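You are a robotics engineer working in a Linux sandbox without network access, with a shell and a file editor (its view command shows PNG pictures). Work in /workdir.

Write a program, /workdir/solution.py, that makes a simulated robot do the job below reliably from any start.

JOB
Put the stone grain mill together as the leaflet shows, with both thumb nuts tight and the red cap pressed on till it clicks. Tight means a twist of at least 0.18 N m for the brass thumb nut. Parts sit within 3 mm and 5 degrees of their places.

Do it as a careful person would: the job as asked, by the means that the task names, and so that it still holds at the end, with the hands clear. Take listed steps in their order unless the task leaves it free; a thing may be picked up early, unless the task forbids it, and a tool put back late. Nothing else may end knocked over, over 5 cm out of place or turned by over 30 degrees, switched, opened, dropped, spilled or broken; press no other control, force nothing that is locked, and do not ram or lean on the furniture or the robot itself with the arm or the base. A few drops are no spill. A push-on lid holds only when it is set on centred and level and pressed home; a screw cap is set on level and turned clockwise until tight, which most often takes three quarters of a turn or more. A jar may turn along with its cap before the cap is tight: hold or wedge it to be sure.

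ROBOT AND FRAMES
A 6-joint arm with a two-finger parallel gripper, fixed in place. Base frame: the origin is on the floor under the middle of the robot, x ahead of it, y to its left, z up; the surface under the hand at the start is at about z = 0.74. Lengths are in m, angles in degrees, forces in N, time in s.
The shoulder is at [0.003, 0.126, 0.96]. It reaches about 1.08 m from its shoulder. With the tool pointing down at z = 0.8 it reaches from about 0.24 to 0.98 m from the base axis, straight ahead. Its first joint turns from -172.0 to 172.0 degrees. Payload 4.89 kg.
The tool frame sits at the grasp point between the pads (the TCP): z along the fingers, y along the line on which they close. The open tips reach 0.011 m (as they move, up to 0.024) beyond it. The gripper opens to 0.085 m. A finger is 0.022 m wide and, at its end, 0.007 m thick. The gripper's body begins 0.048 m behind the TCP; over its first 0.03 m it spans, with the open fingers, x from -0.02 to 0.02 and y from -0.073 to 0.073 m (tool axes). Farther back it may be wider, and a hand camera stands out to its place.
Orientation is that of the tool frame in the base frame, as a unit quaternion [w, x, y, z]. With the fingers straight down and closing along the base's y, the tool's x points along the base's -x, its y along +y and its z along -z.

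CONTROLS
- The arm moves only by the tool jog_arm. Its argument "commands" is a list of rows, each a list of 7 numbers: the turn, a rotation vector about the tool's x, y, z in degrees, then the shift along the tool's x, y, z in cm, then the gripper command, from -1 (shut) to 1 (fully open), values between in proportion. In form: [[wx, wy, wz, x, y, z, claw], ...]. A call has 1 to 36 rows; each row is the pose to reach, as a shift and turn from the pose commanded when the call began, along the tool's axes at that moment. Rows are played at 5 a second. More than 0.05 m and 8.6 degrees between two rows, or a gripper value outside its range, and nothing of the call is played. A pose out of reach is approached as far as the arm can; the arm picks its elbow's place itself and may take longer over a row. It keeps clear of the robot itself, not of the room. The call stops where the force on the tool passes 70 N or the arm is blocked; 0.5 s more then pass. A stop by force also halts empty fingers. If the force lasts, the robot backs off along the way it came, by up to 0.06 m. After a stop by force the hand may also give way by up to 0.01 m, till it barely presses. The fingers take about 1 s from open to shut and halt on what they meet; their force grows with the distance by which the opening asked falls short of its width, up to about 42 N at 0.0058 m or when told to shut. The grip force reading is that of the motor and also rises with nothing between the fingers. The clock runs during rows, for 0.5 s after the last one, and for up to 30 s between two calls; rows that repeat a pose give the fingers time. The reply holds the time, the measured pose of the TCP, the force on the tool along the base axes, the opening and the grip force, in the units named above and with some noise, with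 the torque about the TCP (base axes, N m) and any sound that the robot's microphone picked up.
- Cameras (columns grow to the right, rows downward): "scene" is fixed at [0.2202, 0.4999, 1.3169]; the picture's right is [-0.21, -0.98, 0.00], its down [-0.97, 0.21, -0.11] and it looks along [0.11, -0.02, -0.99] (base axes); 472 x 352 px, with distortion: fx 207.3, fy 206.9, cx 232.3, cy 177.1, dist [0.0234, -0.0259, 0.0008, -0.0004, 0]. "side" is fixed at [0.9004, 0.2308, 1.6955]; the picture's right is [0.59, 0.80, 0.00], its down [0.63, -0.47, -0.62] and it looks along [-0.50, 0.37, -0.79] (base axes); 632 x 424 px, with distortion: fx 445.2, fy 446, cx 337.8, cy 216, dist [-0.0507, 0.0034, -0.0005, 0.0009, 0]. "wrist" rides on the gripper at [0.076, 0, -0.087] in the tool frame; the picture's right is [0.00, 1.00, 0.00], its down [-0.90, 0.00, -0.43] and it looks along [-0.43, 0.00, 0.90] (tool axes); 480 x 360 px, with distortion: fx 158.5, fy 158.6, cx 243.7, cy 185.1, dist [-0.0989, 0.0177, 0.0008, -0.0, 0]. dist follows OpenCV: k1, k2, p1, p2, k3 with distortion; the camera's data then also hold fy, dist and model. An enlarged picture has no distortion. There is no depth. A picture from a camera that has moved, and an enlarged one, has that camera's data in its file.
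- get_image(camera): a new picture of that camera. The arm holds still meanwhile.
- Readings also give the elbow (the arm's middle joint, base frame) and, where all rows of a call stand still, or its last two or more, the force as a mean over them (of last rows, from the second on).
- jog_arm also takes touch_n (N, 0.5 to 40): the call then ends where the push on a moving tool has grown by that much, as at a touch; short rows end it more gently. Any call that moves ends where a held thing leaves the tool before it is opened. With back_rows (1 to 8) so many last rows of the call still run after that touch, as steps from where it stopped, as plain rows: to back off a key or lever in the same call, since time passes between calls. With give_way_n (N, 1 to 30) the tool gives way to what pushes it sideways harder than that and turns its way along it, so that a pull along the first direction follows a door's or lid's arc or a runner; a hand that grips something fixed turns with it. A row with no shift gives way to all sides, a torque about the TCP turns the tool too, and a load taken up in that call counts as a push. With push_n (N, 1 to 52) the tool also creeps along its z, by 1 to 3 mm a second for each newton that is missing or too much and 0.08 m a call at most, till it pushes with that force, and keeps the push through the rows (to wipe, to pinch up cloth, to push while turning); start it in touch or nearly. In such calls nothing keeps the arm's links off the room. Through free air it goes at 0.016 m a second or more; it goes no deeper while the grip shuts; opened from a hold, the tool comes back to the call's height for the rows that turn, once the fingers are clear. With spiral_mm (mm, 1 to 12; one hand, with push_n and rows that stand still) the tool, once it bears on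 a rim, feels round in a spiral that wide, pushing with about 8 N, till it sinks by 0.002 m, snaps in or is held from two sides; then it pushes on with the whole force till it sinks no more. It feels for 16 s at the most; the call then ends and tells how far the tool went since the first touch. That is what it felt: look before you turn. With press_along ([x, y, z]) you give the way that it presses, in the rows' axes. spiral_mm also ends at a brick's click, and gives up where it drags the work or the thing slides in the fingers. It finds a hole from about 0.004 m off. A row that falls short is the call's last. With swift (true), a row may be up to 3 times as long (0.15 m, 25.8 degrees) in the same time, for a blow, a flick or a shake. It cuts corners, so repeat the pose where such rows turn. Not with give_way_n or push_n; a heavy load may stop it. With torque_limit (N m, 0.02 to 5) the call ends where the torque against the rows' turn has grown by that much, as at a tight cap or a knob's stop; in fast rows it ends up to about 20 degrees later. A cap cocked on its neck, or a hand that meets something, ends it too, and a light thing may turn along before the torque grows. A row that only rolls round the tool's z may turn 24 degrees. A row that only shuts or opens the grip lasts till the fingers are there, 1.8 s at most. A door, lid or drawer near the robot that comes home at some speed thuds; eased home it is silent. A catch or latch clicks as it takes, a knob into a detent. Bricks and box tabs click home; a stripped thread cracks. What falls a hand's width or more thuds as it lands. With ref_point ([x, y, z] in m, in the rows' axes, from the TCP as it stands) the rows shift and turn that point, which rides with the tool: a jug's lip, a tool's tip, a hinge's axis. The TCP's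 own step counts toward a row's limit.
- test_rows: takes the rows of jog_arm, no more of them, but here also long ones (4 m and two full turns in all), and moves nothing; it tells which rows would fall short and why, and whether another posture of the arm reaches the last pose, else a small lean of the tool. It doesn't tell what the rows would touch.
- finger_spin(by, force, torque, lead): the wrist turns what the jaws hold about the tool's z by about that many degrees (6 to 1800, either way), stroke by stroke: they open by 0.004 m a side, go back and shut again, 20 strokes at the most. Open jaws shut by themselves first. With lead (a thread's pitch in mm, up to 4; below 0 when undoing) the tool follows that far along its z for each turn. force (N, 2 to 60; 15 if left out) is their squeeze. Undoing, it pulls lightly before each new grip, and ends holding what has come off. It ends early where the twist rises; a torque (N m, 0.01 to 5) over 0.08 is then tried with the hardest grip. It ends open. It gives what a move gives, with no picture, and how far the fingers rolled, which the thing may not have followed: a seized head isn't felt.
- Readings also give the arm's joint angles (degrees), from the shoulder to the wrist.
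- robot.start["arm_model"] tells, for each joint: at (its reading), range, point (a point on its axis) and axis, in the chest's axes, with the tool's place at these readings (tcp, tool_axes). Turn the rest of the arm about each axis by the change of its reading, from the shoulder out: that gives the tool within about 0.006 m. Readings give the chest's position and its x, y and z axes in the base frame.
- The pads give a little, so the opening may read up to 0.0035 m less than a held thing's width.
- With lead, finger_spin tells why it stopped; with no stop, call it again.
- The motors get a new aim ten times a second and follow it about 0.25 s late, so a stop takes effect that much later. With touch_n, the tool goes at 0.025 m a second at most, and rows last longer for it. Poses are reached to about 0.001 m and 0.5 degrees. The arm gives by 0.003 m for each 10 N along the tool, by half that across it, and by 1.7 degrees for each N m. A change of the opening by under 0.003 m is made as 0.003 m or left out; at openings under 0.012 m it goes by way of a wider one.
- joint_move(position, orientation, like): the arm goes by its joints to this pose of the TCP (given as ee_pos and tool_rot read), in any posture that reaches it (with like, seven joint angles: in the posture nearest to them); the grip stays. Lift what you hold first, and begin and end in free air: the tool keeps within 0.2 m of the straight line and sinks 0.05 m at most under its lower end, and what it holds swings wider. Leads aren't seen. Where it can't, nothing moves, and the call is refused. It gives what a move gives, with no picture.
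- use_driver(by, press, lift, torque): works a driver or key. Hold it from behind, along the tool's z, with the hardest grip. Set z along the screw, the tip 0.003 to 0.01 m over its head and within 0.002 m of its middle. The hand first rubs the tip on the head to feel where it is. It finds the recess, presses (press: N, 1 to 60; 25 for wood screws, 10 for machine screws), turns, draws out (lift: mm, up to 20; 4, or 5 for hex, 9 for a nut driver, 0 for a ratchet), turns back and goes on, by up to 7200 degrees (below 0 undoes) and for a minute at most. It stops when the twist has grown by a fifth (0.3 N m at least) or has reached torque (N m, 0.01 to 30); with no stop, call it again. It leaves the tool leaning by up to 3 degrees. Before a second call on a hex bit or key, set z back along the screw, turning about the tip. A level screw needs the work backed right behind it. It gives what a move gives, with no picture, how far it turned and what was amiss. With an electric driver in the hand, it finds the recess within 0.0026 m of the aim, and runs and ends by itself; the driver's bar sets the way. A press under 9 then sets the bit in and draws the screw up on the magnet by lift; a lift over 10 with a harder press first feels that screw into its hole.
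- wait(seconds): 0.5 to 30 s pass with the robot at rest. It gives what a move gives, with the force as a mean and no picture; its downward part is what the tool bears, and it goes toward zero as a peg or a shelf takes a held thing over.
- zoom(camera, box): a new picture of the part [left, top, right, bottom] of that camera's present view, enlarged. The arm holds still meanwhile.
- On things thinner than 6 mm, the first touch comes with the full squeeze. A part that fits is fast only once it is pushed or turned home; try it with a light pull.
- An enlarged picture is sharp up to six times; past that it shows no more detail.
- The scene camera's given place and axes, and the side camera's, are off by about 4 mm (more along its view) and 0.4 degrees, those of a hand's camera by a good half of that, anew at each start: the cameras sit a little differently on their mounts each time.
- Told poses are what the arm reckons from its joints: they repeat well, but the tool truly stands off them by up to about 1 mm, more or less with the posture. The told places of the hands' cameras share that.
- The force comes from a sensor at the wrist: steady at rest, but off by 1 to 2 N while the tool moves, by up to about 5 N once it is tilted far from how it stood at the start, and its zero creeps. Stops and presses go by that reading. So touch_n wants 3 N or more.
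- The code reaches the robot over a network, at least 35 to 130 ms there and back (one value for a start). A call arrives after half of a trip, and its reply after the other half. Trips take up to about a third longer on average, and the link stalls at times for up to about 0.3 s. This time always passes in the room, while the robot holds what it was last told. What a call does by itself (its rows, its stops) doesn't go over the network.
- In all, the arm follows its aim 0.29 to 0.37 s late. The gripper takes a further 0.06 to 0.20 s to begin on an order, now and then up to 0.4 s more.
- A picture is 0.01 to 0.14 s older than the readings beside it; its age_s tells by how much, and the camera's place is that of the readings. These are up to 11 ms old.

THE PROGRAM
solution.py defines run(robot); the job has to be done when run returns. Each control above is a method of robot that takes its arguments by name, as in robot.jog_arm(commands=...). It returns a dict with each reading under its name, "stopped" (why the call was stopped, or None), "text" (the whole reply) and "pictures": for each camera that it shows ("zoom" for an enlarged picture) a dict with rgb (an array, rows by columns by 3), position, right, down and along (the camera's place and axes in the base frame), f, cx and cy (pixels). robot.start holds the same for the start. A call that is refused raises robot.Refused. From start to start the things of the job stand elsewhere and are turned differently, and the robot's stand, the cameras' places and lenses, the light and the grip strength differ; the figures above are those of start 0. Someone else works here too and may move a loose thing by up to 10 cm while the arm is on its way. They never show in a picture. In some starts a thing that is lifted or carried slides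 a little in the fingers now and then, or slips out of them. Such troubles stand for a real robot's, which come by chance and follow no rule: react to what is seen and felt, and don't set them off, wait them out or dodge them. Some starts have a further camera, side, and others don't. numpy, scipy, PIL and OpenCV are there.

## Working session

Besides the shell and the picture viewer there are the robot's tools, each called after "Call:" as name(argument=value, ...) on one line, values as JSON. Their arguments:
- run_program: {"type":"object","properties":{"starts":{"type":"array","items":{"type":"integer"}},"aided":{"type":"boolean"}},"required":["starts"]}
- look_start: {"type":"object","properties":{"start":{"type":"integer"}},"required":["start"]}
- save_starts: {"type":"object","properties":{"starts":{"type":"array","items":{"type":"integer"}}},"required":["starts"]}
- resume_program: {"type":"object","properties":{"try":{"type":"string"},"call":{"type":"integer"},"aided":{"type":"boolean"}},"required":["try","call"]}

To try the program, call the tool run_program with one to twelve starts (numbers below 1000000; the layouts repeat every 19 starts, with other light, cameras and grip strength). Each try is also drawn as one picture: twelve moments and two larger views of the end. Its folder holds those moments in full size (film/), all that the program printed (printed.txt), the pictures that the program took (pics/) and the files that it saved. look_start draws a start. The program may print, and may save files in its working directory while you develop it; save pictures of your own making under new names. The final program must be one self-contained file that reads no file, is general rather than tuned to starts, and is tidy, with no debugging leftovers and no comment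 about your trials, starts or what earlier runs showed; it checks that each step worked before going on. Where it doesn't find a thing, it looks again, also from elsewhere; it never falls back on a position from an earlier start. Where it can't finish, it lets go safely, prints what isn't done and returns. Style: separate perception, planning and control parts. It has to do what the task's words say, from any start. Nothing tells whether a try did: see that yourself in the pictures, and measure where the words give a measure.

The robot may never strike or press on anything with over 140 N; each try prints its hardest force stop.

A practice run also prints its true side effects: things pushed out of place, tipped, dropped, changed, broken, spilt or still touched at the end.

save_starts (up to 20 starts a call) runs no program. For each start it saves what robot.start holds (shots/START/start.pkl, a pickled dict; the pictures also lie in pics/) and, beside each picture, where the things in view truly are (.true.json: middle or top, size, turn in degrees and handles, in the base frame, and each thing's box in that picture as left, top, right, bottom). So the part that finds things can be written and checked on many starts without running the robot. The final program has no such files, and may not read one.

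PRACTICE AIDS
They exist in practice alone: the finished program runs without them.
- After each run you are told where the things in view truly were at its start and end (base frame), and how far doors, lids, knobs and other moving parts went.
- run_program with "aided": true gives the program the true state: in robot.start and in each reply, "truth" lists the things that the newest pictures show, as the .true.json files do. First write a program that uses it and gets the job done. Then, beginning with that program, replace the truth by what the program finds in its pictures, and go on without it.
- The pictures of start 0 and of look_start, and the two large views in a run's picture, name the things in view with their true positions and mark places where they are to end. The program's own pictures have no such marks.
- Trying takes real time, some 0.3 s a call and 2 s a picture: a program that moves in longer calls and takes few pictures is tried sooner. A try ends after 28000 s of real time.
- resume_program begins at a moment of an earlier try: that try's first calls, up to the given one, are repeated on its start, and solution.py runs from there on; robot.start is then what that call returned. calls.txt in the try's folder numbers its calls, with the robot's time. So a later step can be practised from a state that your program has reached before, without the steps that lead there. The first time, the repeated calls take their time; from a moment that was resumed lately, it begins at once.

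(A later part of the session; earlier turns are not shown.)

View /workdir/m1.png

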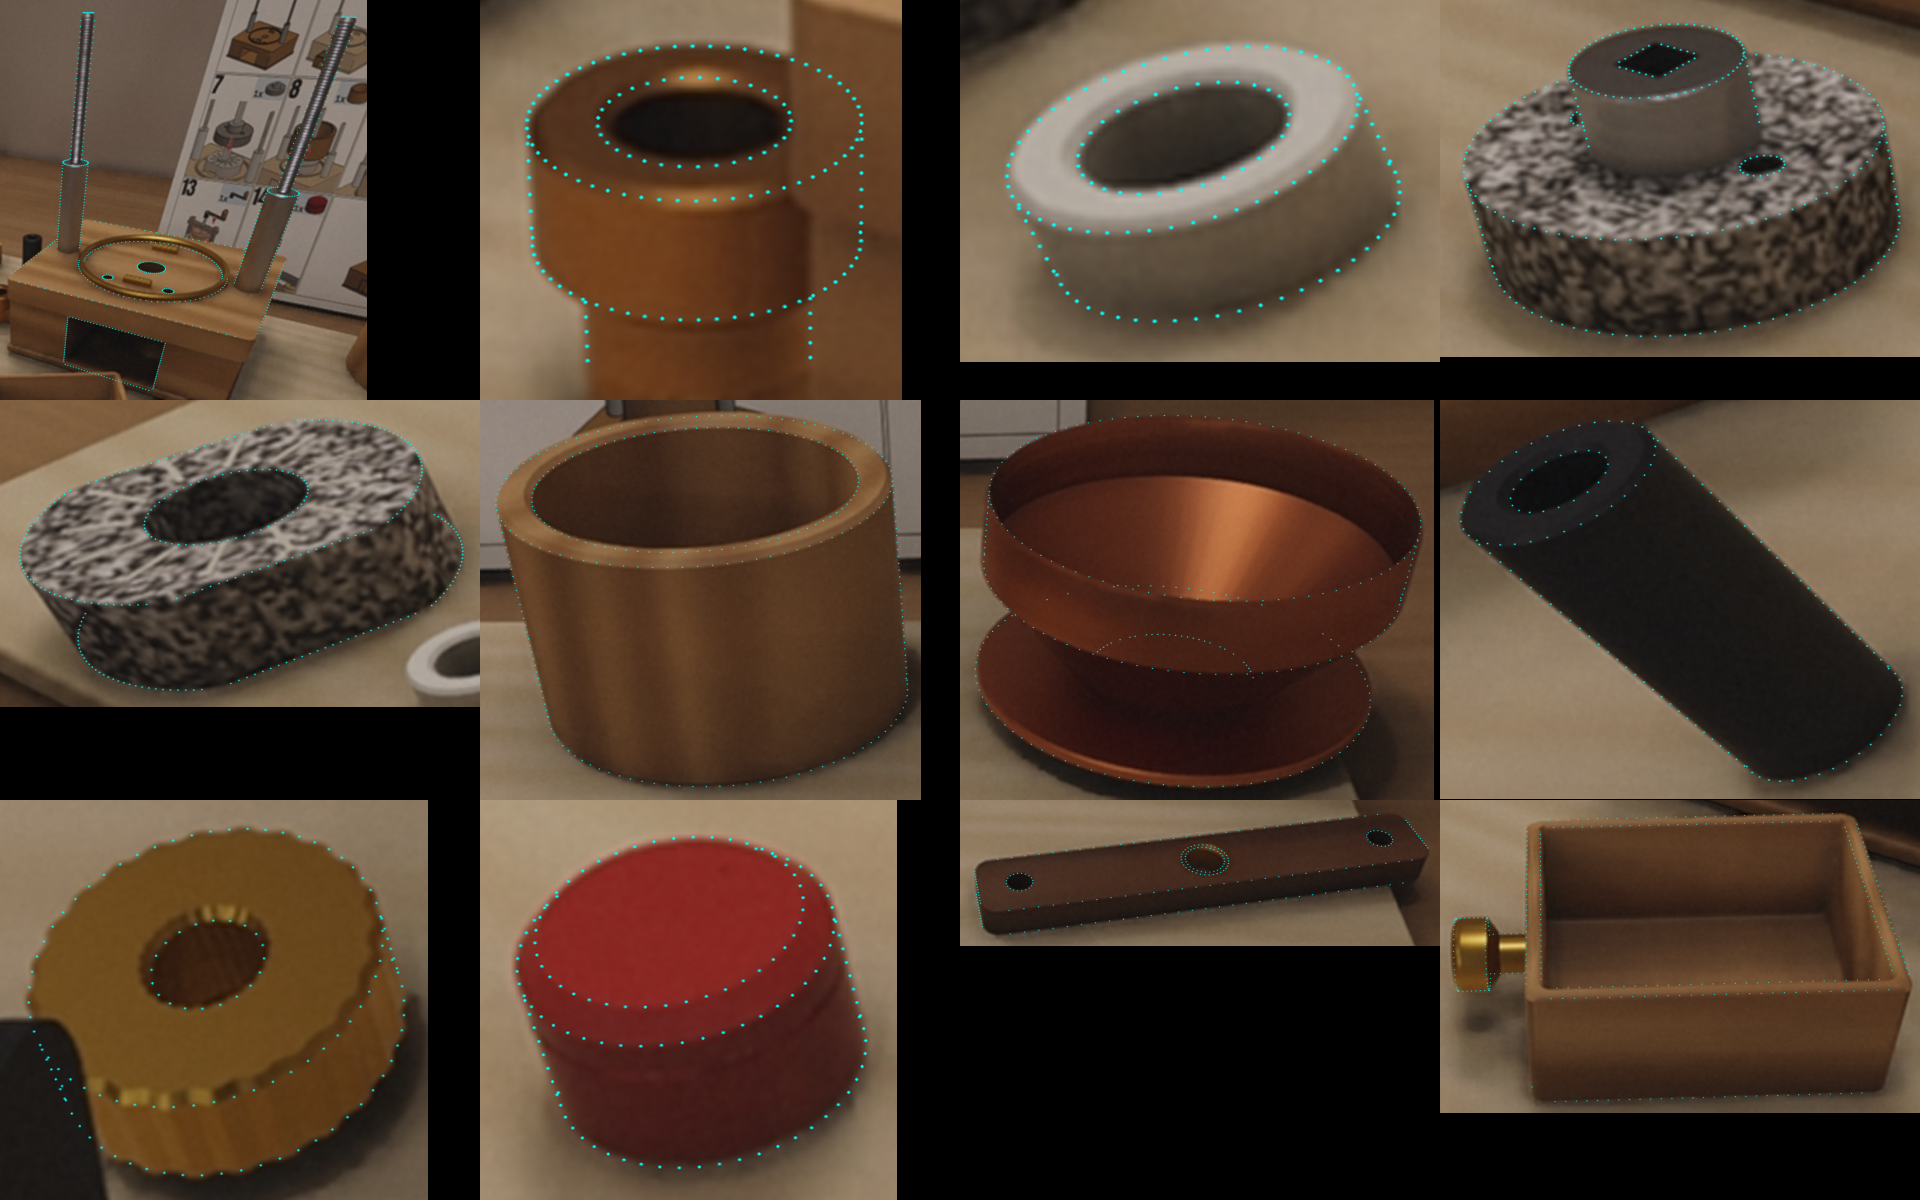

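```bash
cd /workdir; ls; wc -l src/* dev/*.py
```

```text
all_truth.txt
dev
m1.png
m2.png
m3.png
pics
runs
shots
solution.py
src
start0
    9 src/0_head.py
  136 src/a_geometry.py
   47 src/b_models.py
  193 src/c_vision.py
   35 dev/alib.py
   31 dev/base.py
   47 dev/dims.py
   39 dev/fit0.py
   56 dev/kin.py
   16 dev/lib.py
   15 dev/mosaic.py
   12 dev/sheet.py
   15 dev/t_cal.py
   40 dev/t_dims1.py
   16 dev/t_hand.py
    7 dev/t_kin.py
   19 dev/t_ortho.py
   25 dev/x1.py
   38 dev/x2.py
   72 dev/x3.py
   24 dev/x4.py
  892 total
```

```bash
cd /workdir; cat src/0_head.py src/a_geometry.py src/b_models.py src/c_vision.py
```

```text
"""Puts the stone grain mill together, step by step as its leaflet shows."""
from functools import cached_property, lru_cache

import cv2
import numpy as np
from numpy.linalg import inv, norm
from scipy.ndimage import gaussian_filter1d
from scipy.spatial.transform import Rotation

# ======================================================================================
# Geometry: poses and simple solids
# ======================================================================================

MM = 1e-3
UP = np.array([0.0, 0.0, 1.0])


def shift(x=0.0, y=0.0, z=0.0):
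    pose = np.eye(4)
    pose[:3, 3] = x, y, z
    return pose


def turn(axis, degrees):
    pose = np.eye(4)
    pose[:3, :3] = Rotation.from_euler(axis, degrees, degrees=True).as_matrix()
    return pose


def nudge(step):
    """The pose given by three shifts (m) and a rotation vector (rad)."""
    pose = shift(*step[:3])
    pose[:3, :3] = Rotation.from_rotvec(step[3:]).as_matrix()
    return pose


def step_between(first, second):
    """Shift (m) and rotation vector (rad) that lead from one pose to another, in the axes of the first."""
    change = inv(first) @ second
    return np.r_[change[:3, 3], Rotation.from_matrix(change[:3, :3]).as_rotvec()]


def carry(pose, points):
    """Points, given in the frame of a pose (or of a stack of poses), in the frame outside it."""
    return points @ np.swapaxes(pose[..., :3, :3], -1, -2) + (pose[:3, 3] if pose.ndim == 2 else pose[:, None, :3, 3])


def unit(vectors):
    return vectors / np.maximum(norm(vectors, axis=-1, keepdims=True), 1e-12)


def heading(pose):
    return float(np.degrees(np.arctan2(pose[1, 0], pose[0, 0])))


def angle_between(first, second):
    return float(np.degrees(np.arccos(np.clip(unit(first) @ unit(second), -1, 1))))


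def spaced(first, last, gap):
    """Evenly spread values from first to last, no further apart than the gap."""
    return np.linspace(first, last, int(np.ceil(norm(np.subtract(last, first)) / gap - 1e-9)) + 1)


class Block:
    """A box, given by its spans along x, y and z in mm."""

    def __init__(self, x, y, z, at=np.eye(4)):
        spans = np.array([x, y, z], float) * MM
        self.at = at @ shift(*spans.mean(axis=1))
        self.back = inv(self.at)
        self.half = np.abs(spans[:, 1] - spans[:, 0]) / 2

    def distance(self, points):
        over = np.abs(carry(self.back, points)) - self.half
        return norm(np.maximum(over, 0), axis=-1) + np.minimum(over.max(axis=-1), 0)

    def skin(self, gap):
        grid = np.stack(np.meshgrid(*[spaced(-half, half, gap) for half in self.half]), -1).reshape(-1, 3)
        return carry(self.at, grid[(np.abs(grid) > self.half - 1e-9).any(axis=1)])


class Round:
    """A rod, tube or funnel along z, in mm; a radius is one value or a pair for the lower and upper end."""

    def __init__(self, z, outer, inner=0.0, at=np.eye(4)):
        self.z = np.array(z, float) * MM
        self.outer = np.broadcast_to(outer, 2) * MM
        self.inner = np.broadcast_to(inner, 2) * MM
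        self.at, self.back = at, inv(at)
        self.slant = np.cos(np.arctan2(np.ptp(self.outer), np.ptp(self.z)))

    def distance(self, points):
        local = carry(self.back, points)
        radius, height = np.hypot(local[..., 0], local[..., 1]), local[..., 2]
        across = radius - np.interp(height, self.z, self.outer)
        if self.inner.any():
            across = np.maximum(across, np.interp(height, self.z, self.inner) - radius)
        across *= self.slant
        along = np.maximum(self.z[0] - height, height - self.z[1])
        return np.hypot(np.maximum(across, 0), np.maximum(along, 0)) + np.minimum(np.maximum(across, along), 0)

    def skin(self, gap):
        rings = []
        for radius, height in spaced([self.outer[0], self.z[0]], [self.outer[1], self.z[1]], gap):
            angles = spaced(0, 2 * np.pi, min(gap / radius, 0.8))[:-1]
            rings.append(np.c_[radius * np.cos(angles), radius * np.sin(angles), np.full(len(angles), height)])
        return carry(self.at, np.vstack(rings))


class Body:
    """Solids that move as one."""

    def __init__(self, solids, gap=5 * MM):
        self.solids = solids
        self.skin = np.vstack([solid.skin(gap) for solid in solids])
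        self.low, self.high = self.skin.min(axis=0), self.skin.max(axis=0)
        self.middle = (self.low + self.high) / 2
        self.radius = norm(self.skin - self.middle, axis=1).max()

    def distance(self, points, matters=0.03):
        """Distance to the body, negative inside; beyond `matters` only a lower bound."""
        result = norm(np.maximum(np.abs(points - self.middle) - (self.high - self.middle), 0), axis=-1)
        near = result < matters
        if near.any():
            result[near] = np.min([solid.distance(points[near]) for solid in self.solids], axis=0)
        return result

    def hides(self, points, eye):
        """Which of the points the body hides from the eye."""
        rays = unit(eye - points)
        ends = norm(eye - points, axis=1)
        towards = np.sum((self.middle - points) * rays, axis=1)
        hidden = np.zeros(len(points), bool)
        gone = np.maximum(towards - self.radius, 1.2 * MM)
        ends = np.minimum(ends, towards + self.radius)
        live = np.flatnonzero(norm(points + towards[:, None] * rays - self.middle, axis=1) < self.radius)
        while len(live):
            gap = self.distance(points[live] + gone[live, None] * rays[live], matters=4 * MM)
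            hidden[live] = gap < -0.25 * MM
            gone[live] += np.maximum(gap, np.minimum(0.7 * MM + 0.06 * gone[live], 3 * MM))
            live = live[~hidden[live] & (gone[live] < ends[live])]
        return hidden


# ======================================================================================
# Models: the shapes of the mill's parts, in mm, each standing on z = 0 the way it is fitted
# ======================================================================================

def circle(radius, z, x=0.0, y=0.0, arc=(0, 360), at=np.eye(4)):
    """Points and tangents along a round edge."""
    count = int(np.clip(np.radians(arc[1] - arc[0]) * radius / 1.5, 20, 90))
    angles = np.radians(np.linspace(*arc, count, endpoint=False))
    cos, sin, zero = np.cos(angles), np.sin(angles), np.zeros(count)
    return carry(at, np.c_[x + radius * cos, y + radius * sin, z + zero] * MM), np.c_[-sin, cos, zero] @ at[:3, :3].T


def line(first, last):
    """Points and tangents along a straight edge."""
    first, last = np.array(first, float), np.array(last, float)
    count = int(np.clip(norm(last - first) / 1.5, 6, 30))
    shares = (np.arange(count)[:, None] + 1) / (count + 1)
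    return (first + shares * (last - first)) * MM, np.tile(unit(last - first), (count, 1))


def rectangle(x, y, z, corner=0.0):
    """The four straight edges of a level rectangle, short of its rounded corners."""
    return ([line((x[0] + corner, side, z), (x[1] - corner, side, z)) for side in y] +
            [line((side, y[0] + corner, z), (side, y[1] - corner, z)) for side in x])


class Model:
    """A shape: its solids, the edges that show in pictures, and the round solids whose flanks show."""

    def __init__(self, name, solids, edges, flanks=()):
        self.name, self.body, self.edges = name, Body(solids), edges
        self.flanks = [solids[index] for index in flanks]
        self.height = self.body.high[2]

    def edges_from(self, eye):
        """All edge points and tangents as they lie for an eye at the given place."""
        edges = list(self.edges)
        for solid in self.flanks:
            x, y, _ = carry(solid.back, eye)
            if np.hypot(x, y) > 2 * solid.outer.max():
                for side in (-1, 1):
                    angle = np.arctan2(y, x) + side * np.arccos(solid.outer.mean() / np.hypot(x, y))
                    ends = np.c_[solid.outer * np.cos(angle), solid.outer * np.sin(angle), solid.z]
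                    edges.append(line(*carry(solid.at, ends) / MM))
        return np.vstack([edge[0] for edge in edges]), np.vstack([edge[1] for edge in edges])


# ======================================================================================
# Perception: fitting a model's edges to pictures
# ======================================================================================

class Camera:
    """The hand camera's true place relative to its told place, shared by all views."""

    SPREAD = np.array([3 * MM] * 3 + [0.005] * 3)

    def __init__(self):
        self.correction = np.eye(4)


class View:
    """One picture, the place it was taken from, and the (body, pose) pairs that may hide things in it."""

    def __init__(self, picture, camera, blockers=()):
        axes = np.column_stack([picture["right"], picture["down"], picture["along"]])
        self.told = shift(*picture["position"])
        self.told[:3, :3] = Rotation.from_matrix(axes).as_matrix()
        self.camera, self.blockers = camera, list(blockers)
        self.focus = np.array([picture["f"], picture.get("fy", picture["f"])])
        self.centre = np.array([picture["cx"], picture["cy"]])
        self.dist = picture.get("dist")
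        self.rgb = picture["rgb"].astype(np.float32)

    @property
    def pose(self):
        return self.told @ self.camera.correction

    @property
    def eye(self):
        return self.pose[:3, 3]

    @cached_property
    def slopes(self):
        """The picture's structure tensor (xx, xy, yy), as contrast per pixel."""
        return structure(self.rgb)

    def pixels(self, points, pose=None):
        local = carry(inv(self.pose if pose is None else pose), points)
        flat = local[..., :2] / np.maximum(local[..., 2:], 1e-3)
        if self.dist is not None:
            square = np.minimum(np.sum(flat ** 2, axis=-1, keepdims=True), 6.0)
            flat = flat * (1 + self.dist[0] * square + self.dist[1] * square ** 2)
        return flat * self.focus + self.centre

    def scale(self, point):
        """Pixels to the metre at a point."""
        return self.focus[0] / max(carry(inv(self.pose), point)[2], 0.02)

    def frames(self, pixels, border=3):
        return ((pixels >= border) & (pixels < np.array(self.rgb.shape[1::-1]) - 1 - border)).all(axis=-1)

    def sample(self, pixels, image=None):
        flat = pixels.reshape(len(pixels), -1, 2).astype(np.float32)
        values = cv2.remap(self.rgb if image is None else image, flat, None, cv2.INTER_LINEAR,
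                           borderMode=cv2.BORDER_REPLICATE)
        return values.reshape(*pixels.shape[:-1], -1)

    def shows(self, points, blockers=()):
        """Which points are in the picture and not hidden."""
        shown = self.frames(self.pixels(points))
        for body, pose in [*blockers, *self.blockers]:
            back = inv(pose)
            if shown.any():
                shown[shown] = ~body.hides(carry(back, points[shown]), carry(back, self.eye))
        return shown


def structure(rgb):
    smooth = cv2.GaussianBlur(rgb, (0, 0), 0.9)
    level = cv2.GaussianBlur(rgb.mean(axis=2), (0, 0), 2.5)[..., None] + 25
    dx, dy = (cv2.Sobel(smooth, cv2.CV_32F, *order, scale=1 / 8) / level for order in ((1, 0), (0, 1)))
    return np.dstack([(dx * dx).sum(axis=2), (dx * dy).sum(axis=2), (dy * dy).sum(axis=2)])


def edge_likeness(tensor, normal):
    """From 0 to 1: how plainly a structure tensor shows an edge with the given normal."""
    x, y = normal[..., 0], normal[..., 1]
    across = tensor[..., 0] * x * x + 2 * tensor[..., 1] * x * y + tensor[..., 2] * y * y
    contrast = np.sqrt(np.maximum(across - 3 * (tensor[..., 0] + tensor[..., 2] - across), 0))
    return contrast / (contrast + 0.05)


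class Sighting:
    """The edge points of a model that one view should show, and where it does show them."""

    def __init__(self, view, model, pose, others=()):
        points, tangents = model.edges_from(carry(inv(pose), view.eye))
        shown = view.shows(carry(pose, points), [(model.body, pose), *others])
        self.view, self.points, self.tangents = view, points[shown], tangents[shown]
        self.found = self.normals = self.weights = None

    def __len__(self):
        return len(self.points)

    def expected(self, pose):
        pixels = self.view.pixels(carry(pose, self.points))
        along = unit(self.view.pixels(carry(pose, self.points + 0.1 * MM * self.tangents)) - pixels)
        return pixels, np.c_[-along[:, 1], along[:, 0]]

    def slide(self, pose, reach):
        """Match the outline as a whole, moved about the picture by up to `reach` metres."""
        pixels, normals = self.expected(pose)
        span = reach * self.view.scale(carry(pose, self.points).mean(axis=0))
        steps = spaced(-span, span, max(1.0, span / 24))
        moves = np.stack(np.meshgrid(steps, steps), -1).reshape(-1, 2)
        some = slice(None, None, len(self) // 250 + 1)
        tensors = self.view.sample(pixels[some, None] + moves, self.view.slopes)
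        scores = edge_likeness(tensors, normals[some, None]).mean(axis=0)
        best = moves[np.argmax(scores * (1 - 0.15 * np.sum(moves ** 2, axis=1) / span ** 2))]
        self.found, self.normals, self.weights = pixels + best, normals, np.ones(len(self))

    def seek(self, pose, span):
        """Match each point with the plainest edge within about `span` pixels across it."""
        pixels, normals = self.expected(pose)
        across = np.arange(-np.ceil(span) - 4, np.ceil(span) + 4.1, 0.5)
        width = np.clip(0.5 * MM * self.view.scale(carry(pose, self.points).mean(axis=0)), 1, 3)
        along = np.linspace(-width, width, 5)[:, None, None] * np.c_[normals[:, 1], -normals[:, 0]]
        lines = pixels[:, None] + across[:, None] * normals[:, None]
        profiles = np.mean([self.view.sample(lines + offset[:, None]) for offset in along], axis=0)
        contrast = norm(gaussian_filter1d(profiles, 1.6, axis=1, order=1), axis=2) * 2
        contrast /= profiles.mean(axis=(1, 2))[:, None] + 25
        peaks = (contrast >= np.roll(contrast, 1, 1)) & (contrast > np.roll(contrast, -1, 1)) & (np.abs(across) < span + 1.5)
        best = np.argmax(peaks * np.sqrt(contrast) * np.exp(-0.5 * (across / span) ** 2), axis=1)
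        rows = np.arange(len(self))
        left, middle, right = (contrast[rows, np.clip(best + k, 0, len(across) - 1)] for k in (-1, 0, 1))
        offsets = across[best] + 0.25 * (right - left) / np.maximum(2 * middle - left - right, 1e-9)
        self.weights = peaks[rows, best] * middle ** 2 / (middle ** 2 + 0.04 ** 2)
        self.found, self.normals = pixels + np.where(self.weights > 0, offsets, 0)[:, None] * normals, normals

    def misses(self, pose, camera_pose=None):
        return np.sum((self.view.pixels(carry(pose, self.points), camera_pose) - self.found) * self.normals, axis=1)

    def support(self, pose):
        """For each point, from 0 to 1: how well the picture bears it out."""
        pixels, normals = self.expected(pose)
        tensors = self.view.sample(pixels[:, None] + np.array([-0.7, 0, 0.7])[:, None] * normals[:, None], self.view.slopes)
        return edge_likeness(tensors, normals[:, None]).max(axis=1)


def adjust(sightings, pose, belief, spread, pivot, tolerance, camera=None):
    """Weighted least squares for a pose, and for the camera's correction if a camera is given.

    The pose strays from `belief` by about `spread`: three shifts and three turns in the frame `pivot`.
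    """
    probes = [nudge(step) for step in np.eye(6) * 1e-5]
    for _ in range(4):
        frame = pose @ pivot
        strayed = step_between(belief @ pivot, frame)
        spreads = spread
        if camera:
            strayed, spreads = np.r_[strayed, step_between(np.eye(4), camera.correction)], np.r_[spread, camera.SPREAD]
        matrix, vector = np.diag(spreads ** -2.0), -strayed / spreads ** 2
        for sighting in sightings:
            misses = sighting.misses(pose)
            columns = [sighting.misses(frame @ probe @ inv(pivot)) for probe in probes]
            if camera:
                columns += [sighting.misses(pose, sighting.view.pose @ probe) for probe in probes]
            slopes = (np.array(columns) - misses) / 1e-5
            weights = sighting.weights / (1 + (misses / tolerance) ** 2) ** 2 * min(1, 60 / len(sighting)) / 0.5 ** 2
            matrix += (slopes * weights) @ slopes.T
            vector -= (slopes * weights) @ misses
        step = np.linalg.solve(matrix, vector)
        pose = frame @ nudge(step[:6]) @ inv(pivot)
        if camera:
            camera.correction = camera.correction @ nudge(step[6:])
    return pose


def fit(model, pose, views, spread, reach=0.0, pivot=np.eye(4), others=(), camera=None):
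    """The pose near the given one that best explains the views, and its support from 0 to 1."""
    belief, spread = pose, np.asarray(spread, float)

    def sight():
        return [sighting for sighting in (Sighting(view, model, pose, others) for view in views) if len(sighting) >= 12]

    if reach:
        sightings = sight()
        for sighting in sightings:
            sighting.slide(pose, reach)
        pose = adjust(sightings, pose, belief, spread, pivot, 50.0, camera)
    sightings = sight()
    if not sightings:
        return pose, 0.0
    for span in (4.0, 3.0, 2.0, 1.5, 1.5):
        for sighting in sightings:
            sighting.seek(pose, span)
        pose = adjust(sightings, pose, belief, spread, pivot, span, camera)
    return pose, float(np.concatenate([sighting.support(pose) for sighting in sightings]).mean())
```

```bash
cd /workdir; cat dev/kin.py dev/alib.py dev/lib.py dev/sheet.py dev/dims.py
```

```text
class Kinematics:
    """The arm's joints: the base turn, three parallel joints, and the two joints of the wrist."""

    def __init__(self, start):
        model = start["arm_model"]
        used = [0, 1, 3, 4, 5, 6]
        points, axes = np.array(model["point"])[used], np.array(model["axis"])[used]
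        across = axes[1]
        self.root = points[0] + np.array(start["chest position"])
        self.upper, self.fore = norm(np.cross(np.diff(points[1:4], axis=0), across), axis=1)
        self.wrist = abs((points[5] - points[4]) @ axes[4])
        self.aside = (points[4] - points[0]) @ across
        self.tool = (np.array(model["tcp"]) - points[4]) @ axes[5]
        self.limits = np.array(model["range"])[used]

    @staticmethod
    def _axes(base):
        zero = np.zeros_like(base)
        return np.stack([np.cos(base), np.sin(base), zero], -1), np.stack([-np.sin(base), np.cos(base), zero], -1)

    def chain(self, joints):
        """Tool poses and the corners of the arm (shoulder, elbow, three of the wrist) for rows of joint angles."""
        base, lift, elbow, pitch, swing, roll = np.radians(joints).T
        out, side = self._axes(base)

        def leaning(angle):
            return np.sin(angle)[:, None] * out + np.cos(angle)[:, None] * UP

        corners = [self.root + self.upper * leaning(lift)]
        corners.append(corners[-1] + self.fore * leaning(lift + elbow))
        corners.append(corners[-1] + self.aside * side)
        link = leaning(lift + elbow - pitch + np.pi / 2)
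        corners.append(corners[-1] + self.wrist * link)
        z = np.cos(swing)[:, None] * side + np.sin(swing)[:, None] * leaning(lift + elbow - pitch + np.pi)
        x = -np.cos(roll)[:, None] * link - np.sin(roll)[:, None] * np.cross(z, link)
        poses = np.tile(np.eye(4), (len(base), 1, 1))
        poses[:, :3] = np.stack([x, np.cross(z, x), z, corners[-1] + self.tool * z], -1)
        upper_arm = [self.root + self.aside * side, corners[0] + self.aside * side]
        return poses, np.stack(upper_arm + corners, 1)

    def solve(self, poses):
        """Joint angles (elbow up) for a stack of tool poses; NaN where out of reach."""
        x, z = poses[:, :3, 0], poses[:, :3, 2]
        centre = poses[:, :3, 3] - self.tool * z - self.root
        with np.errstate(invalid="ignore"):
            base = np.arctan2(centre[:, 1], centre[:, 0]) - np.arcsin(self.aside / np.hypot(centre[:, 0], centre[:, 1]))
            out, side = self._axes(base)
            swing = np.arccos(np.sum(z * side, axis=1))
            slope = np.pi / 2 - np.arctan2(np.sum(z * out, axis=1), -z[:, 2])
            link = np.sin(slope)[:, None] * out + np.cos(slope)[:, None] * UP
            centre = centre - self.wrist * link
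            ahead, above = np.sum(centre * out, axis=1), centre[:, 2]
            elbow = np.arccos((ahead ** 2 + above ** 2 - self.upper ** 2 - self.fore ** 2) / (2 * self.upper * self.fore))
        lift = np.arctan2(ahead, above) - np.arctan2(self.fore * np.sin(elbow), self.upper + self.fore * np.cos(elbow))
        roll = np.arctan2(-np.sum(x * np.cross(z, link), axis=1), -np.sum(x * link, axis=1))
        return np.degrees(np.stack([base, lift, elbow, lift + elbow + np.pi / 2 - slope, swing, roll], -1))
import pickle,time
np.set_printoptions(precision=4,suppress=True,linewidth=200)
def pose_of(r):
    T=shift(*r['ee_pos']);q=r['tool_rot'];T[:3,:3]=Rotation.from_quat([q[1],q[2],q[3],q[0]]).as_matrix();return T
def tool(p,yaw,tilt=0): return shift(*p)@turn('z',yaw)@turn('y',180+tilt)
class A:
    def __init__(s,robot): s.robot=robot;s.r=robot.start;s.K=Kinematics(robot.start);s.g=1
    @property
    def T(s): return pose_of(s.r)
    def play(s,poses,hold=2,**kw):
        poses=list(poses)
        while poses:
            ch,poses=poses[:33],poses[33:]
            rows=[]
            for P in ch:
                d=step_between(s.T,P);rows.append(list(np.degrees(d[3:]))+list(d[:3]*100)+[s.g])
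            s.r=s.robot.jog_arm(commands=rows+rows[-1:]*hold,**kw)
            if s.r['stopped']: print('STOP',s.r['stopped']);return
    def line(s,P,**kw):
        d=step_between(s.T,P);n=int(max(norm(d[:3])/0.04,np.degrees(norm(d[3:]))/7))+1
        T=s.T;s.play([T@nudge(d*k/n) for k in range(1,n+1)],**kw)
    def joint(s,P):
        q0=s.K.solve(s.T[None])[0];q1=s.K.solve(P[None])[0]
        for n in range(1,200):
            Ts=s.K.chain(np.linspace(q0,q1,n+1))[0]
            D=np.array([step_between(a,b) for a,b in zip(Ts,Ts[1:])])
            if norm(D[:,:3],axis=1).max()<0.04 and np.degrees(norm(D[:,3:],axis=1)).max()<7:break
        s.play(Ts[1:])
    def pic(s,r,cam='zoom'): return dict(r['pictures'][cam],T=s.T)
    def zoom(s,X,rad):
        w=s.robot.start['pictures']['wrist'];M=s.T@inv(pose_of(s.robot.start))
        d=carry(inv(M),np.array(X))-w['position'];z=d@w['along'];x,y=d@w['right']/z,d@w['down']/z
        r2=x*x+y*y;k=1+w['dist'][0]*r2+w['dist'][1]*r2*r2
        c=[x*k*w['f']+w['cx'],y*k*w['f']+w['cy']];h=max(rad/z*w['f'],30)
        return s.pic(s.robot.zoom(camera='wrist',box=[int(max(0,c[0]-h*4/3)),int(max(0,c[1]-h)),int(min(480,c[0]+h*4/3)),int(min(360,c[1]+h))]))
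import pickle,sys,glob,time
sys.path.insert(0,'/workdir/dev');from sheet import *
for f in sorted(glob.glob('/workdir/src/*.py')): exec(compile(open(f).read(),f,'exec'))
np.set_printoptions(precision=2,suppress=True,linewidth=200)
def overlay(view,items,k=2,crop=None):
    im=cv2.resize(view.rgb.astype('u1'),None,fx=k,fy=k,interpolation=cv2.INTER_CUBIC);A=[]
    for model,pose in items:
        s=Sighting(view,model,pose)
        if not len(s): continue
        px=s.expected(pose)[0];A.append(px)
        for p in px: cv2.circle(im,(int((p[0]+.5)*k*16-8),int((p[1]+.5)*k*16-8)),12,(0,255,255),-1,cv2.LINE_AA,4)
    if crop and A:
        A=np.vstack(A);lo=np.maximum((A.min(0)-crop)*k,0).astype(int);hi=((A.max(0)+crop)*k).astype(int);im=im[lo[1]:hi[1],lo[0]:hi[0]]
    return im
def fmt(P):
    return f"{P[:3,3]*1e3} yaw {heading(P):.2f} tilt {angle_between(P[:3,2],UP):.2f}"
import cv2,numpy as np
def sheet(ims,name,cols=4,size=(480,360),labels=None):
    o=[]
    for i,im in enumerate(ims):
        s=min(size[0]/im.shape[1],size[1]/im.shape[0])
        a=cv2.resize(np.ascontiguousarray(im),None,fx=s,fy=s,interpolation=cv2.INTER_CUBIC if s>1 else cv2.INTER_AREA)
        if a.ndim==2: a=cv2.cvtColor(a,cv2.COLOR_GRAY2RGB)
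        b=np.zeros((size[1],size[0],3),'u1');b[:a.shape[0],:a.shape[1]]=a[:size[1],:size[0]]
        if labels: cv2.putText(b,str(labels[i]),(3,14),0,0.45,(0,255,255),1,cv2.LINE_AA)
        o.append(b)
    while len(o)%cols:o.append(o[0]*0)
    cv2.imwrite(name,np.vstack([np.hstack(o[i:i+cols]) for i in range(0,len(o),cols)])[:,:,::-1])
exec(open('/workdir/dev/lib.py').read())
def fit_dims(builder,par,groups,fixed=(),iters=8,spans=(6,5,4,3,2,2,1.5,1.5)):
    """groups: list of [pose, views, spread]"""
    par=dict(par);names=[k for k in par if k not in fixed];p0=dict(par)
    for span in spans:
        M=builder(**par);n=len(names);N=n+6*len(groups)
        A=np.zeros((N,N));b=np.zeros(N)
        for i,k in enumerate(names): A[i,i]+=1/2.**2;b[i]-=(par[k]-p0[k])/2.**2
        Ms=[builder(**dict(par,**{k:par[k]+1e-3})) for k in names]
        for gi,(P,views,spread) in enumerate(groups):
            o=n+6*gi;A[o:o+6,o:o+6]+=np.diag(np.array(spread,float)**-2.)
            for v in views:
                s=Sighting(v,M,P)
                if len(s)<10: continue
                eye=carry(inv(P),v.eye);allp=M.edges_from(eye)[0];mask=v.shows(carry(P,allp),[(M.body,P)])
                s.seek(P,span);m=s.misses(P);J=np.zeros((N,len(s)));keep=s.points
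                for i,Mi in enumerate(Ms):
                    q=Mi.edges_from(eye)[0]
                    if len(q)==len(allp): s.points=q[mask];J[i]=(s.misses(P)-m)/1e-3
                s.points=keep
                for i in range(6): J[o+i]=(s.misses(P@nudge(np.eye(6)[i]*1e-5))-m)/1e-5
                w=s.weights/(1+(m/span)**2)**2*0.3/0.25
                A+=(J*w)@J.T;b-=(J*w)@m
        x=np.linalg.solve(A,b);C=np.sqrt(np.diag(inv(A)))
        for i,k in enumerate(names): par[k]+=x[i]
        for gi,g in enumerate(groups): g[0]=g[0]@nudge(x[n+6*gi:n+6*gi+6])
    print(builder.__name__,' '.join(f'{k}={par[k]:.2f}'+('' if C[i]<0.15 else f'(~{C[i]:.1f})') for i,k in enumerate(names)))
    return builder(**par)
D=pickle.load(open('runs/007_start4/data.pkl','rb'))
cam=Camera();cam.correction,PS=pickle.load(open('dev/cal4.pkl','rb'))
S2=pickle.load(open('runs/006_start2/side.pkl','rb'));SV2=pickle.load(open('runs/006_start2/survey.pkl','rb'))
cam2=Camera()
def truth_pose(t,off=(0,0,0)):
    return shift(t['centre'][0],t['centre'][1],0.752)@turn('z',t['yaw'])@shift(*np.array(off)*MM)
def groups(name,off=(0,0,0),yaw=1e-5):
    G=[]
    for (n,i),ps in D['views'].items():
        if n==name: G.append([truth_pose(D['truth'][i],off),[View(p,cam) for p in ps],[.01,.01,1e-6,1e-6,1e-6,yaw]])
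    return G
def side(name,M,off=(0,0,0),yaw=1e-5):
    G=[]
    for (n,i,px),p in S2.items():
        if n==name:
            v=View(p,cam2);P=truth_pose(SV2['T'][i],off)
            P,s=fit(M,P,[v],[.004,.004,.004,1e-5,1e-5,yaw],reach=0.005)
            G.append([P,[v],[.01,.01,.01,1e-6,1e-6,yaw]])
    return G
```

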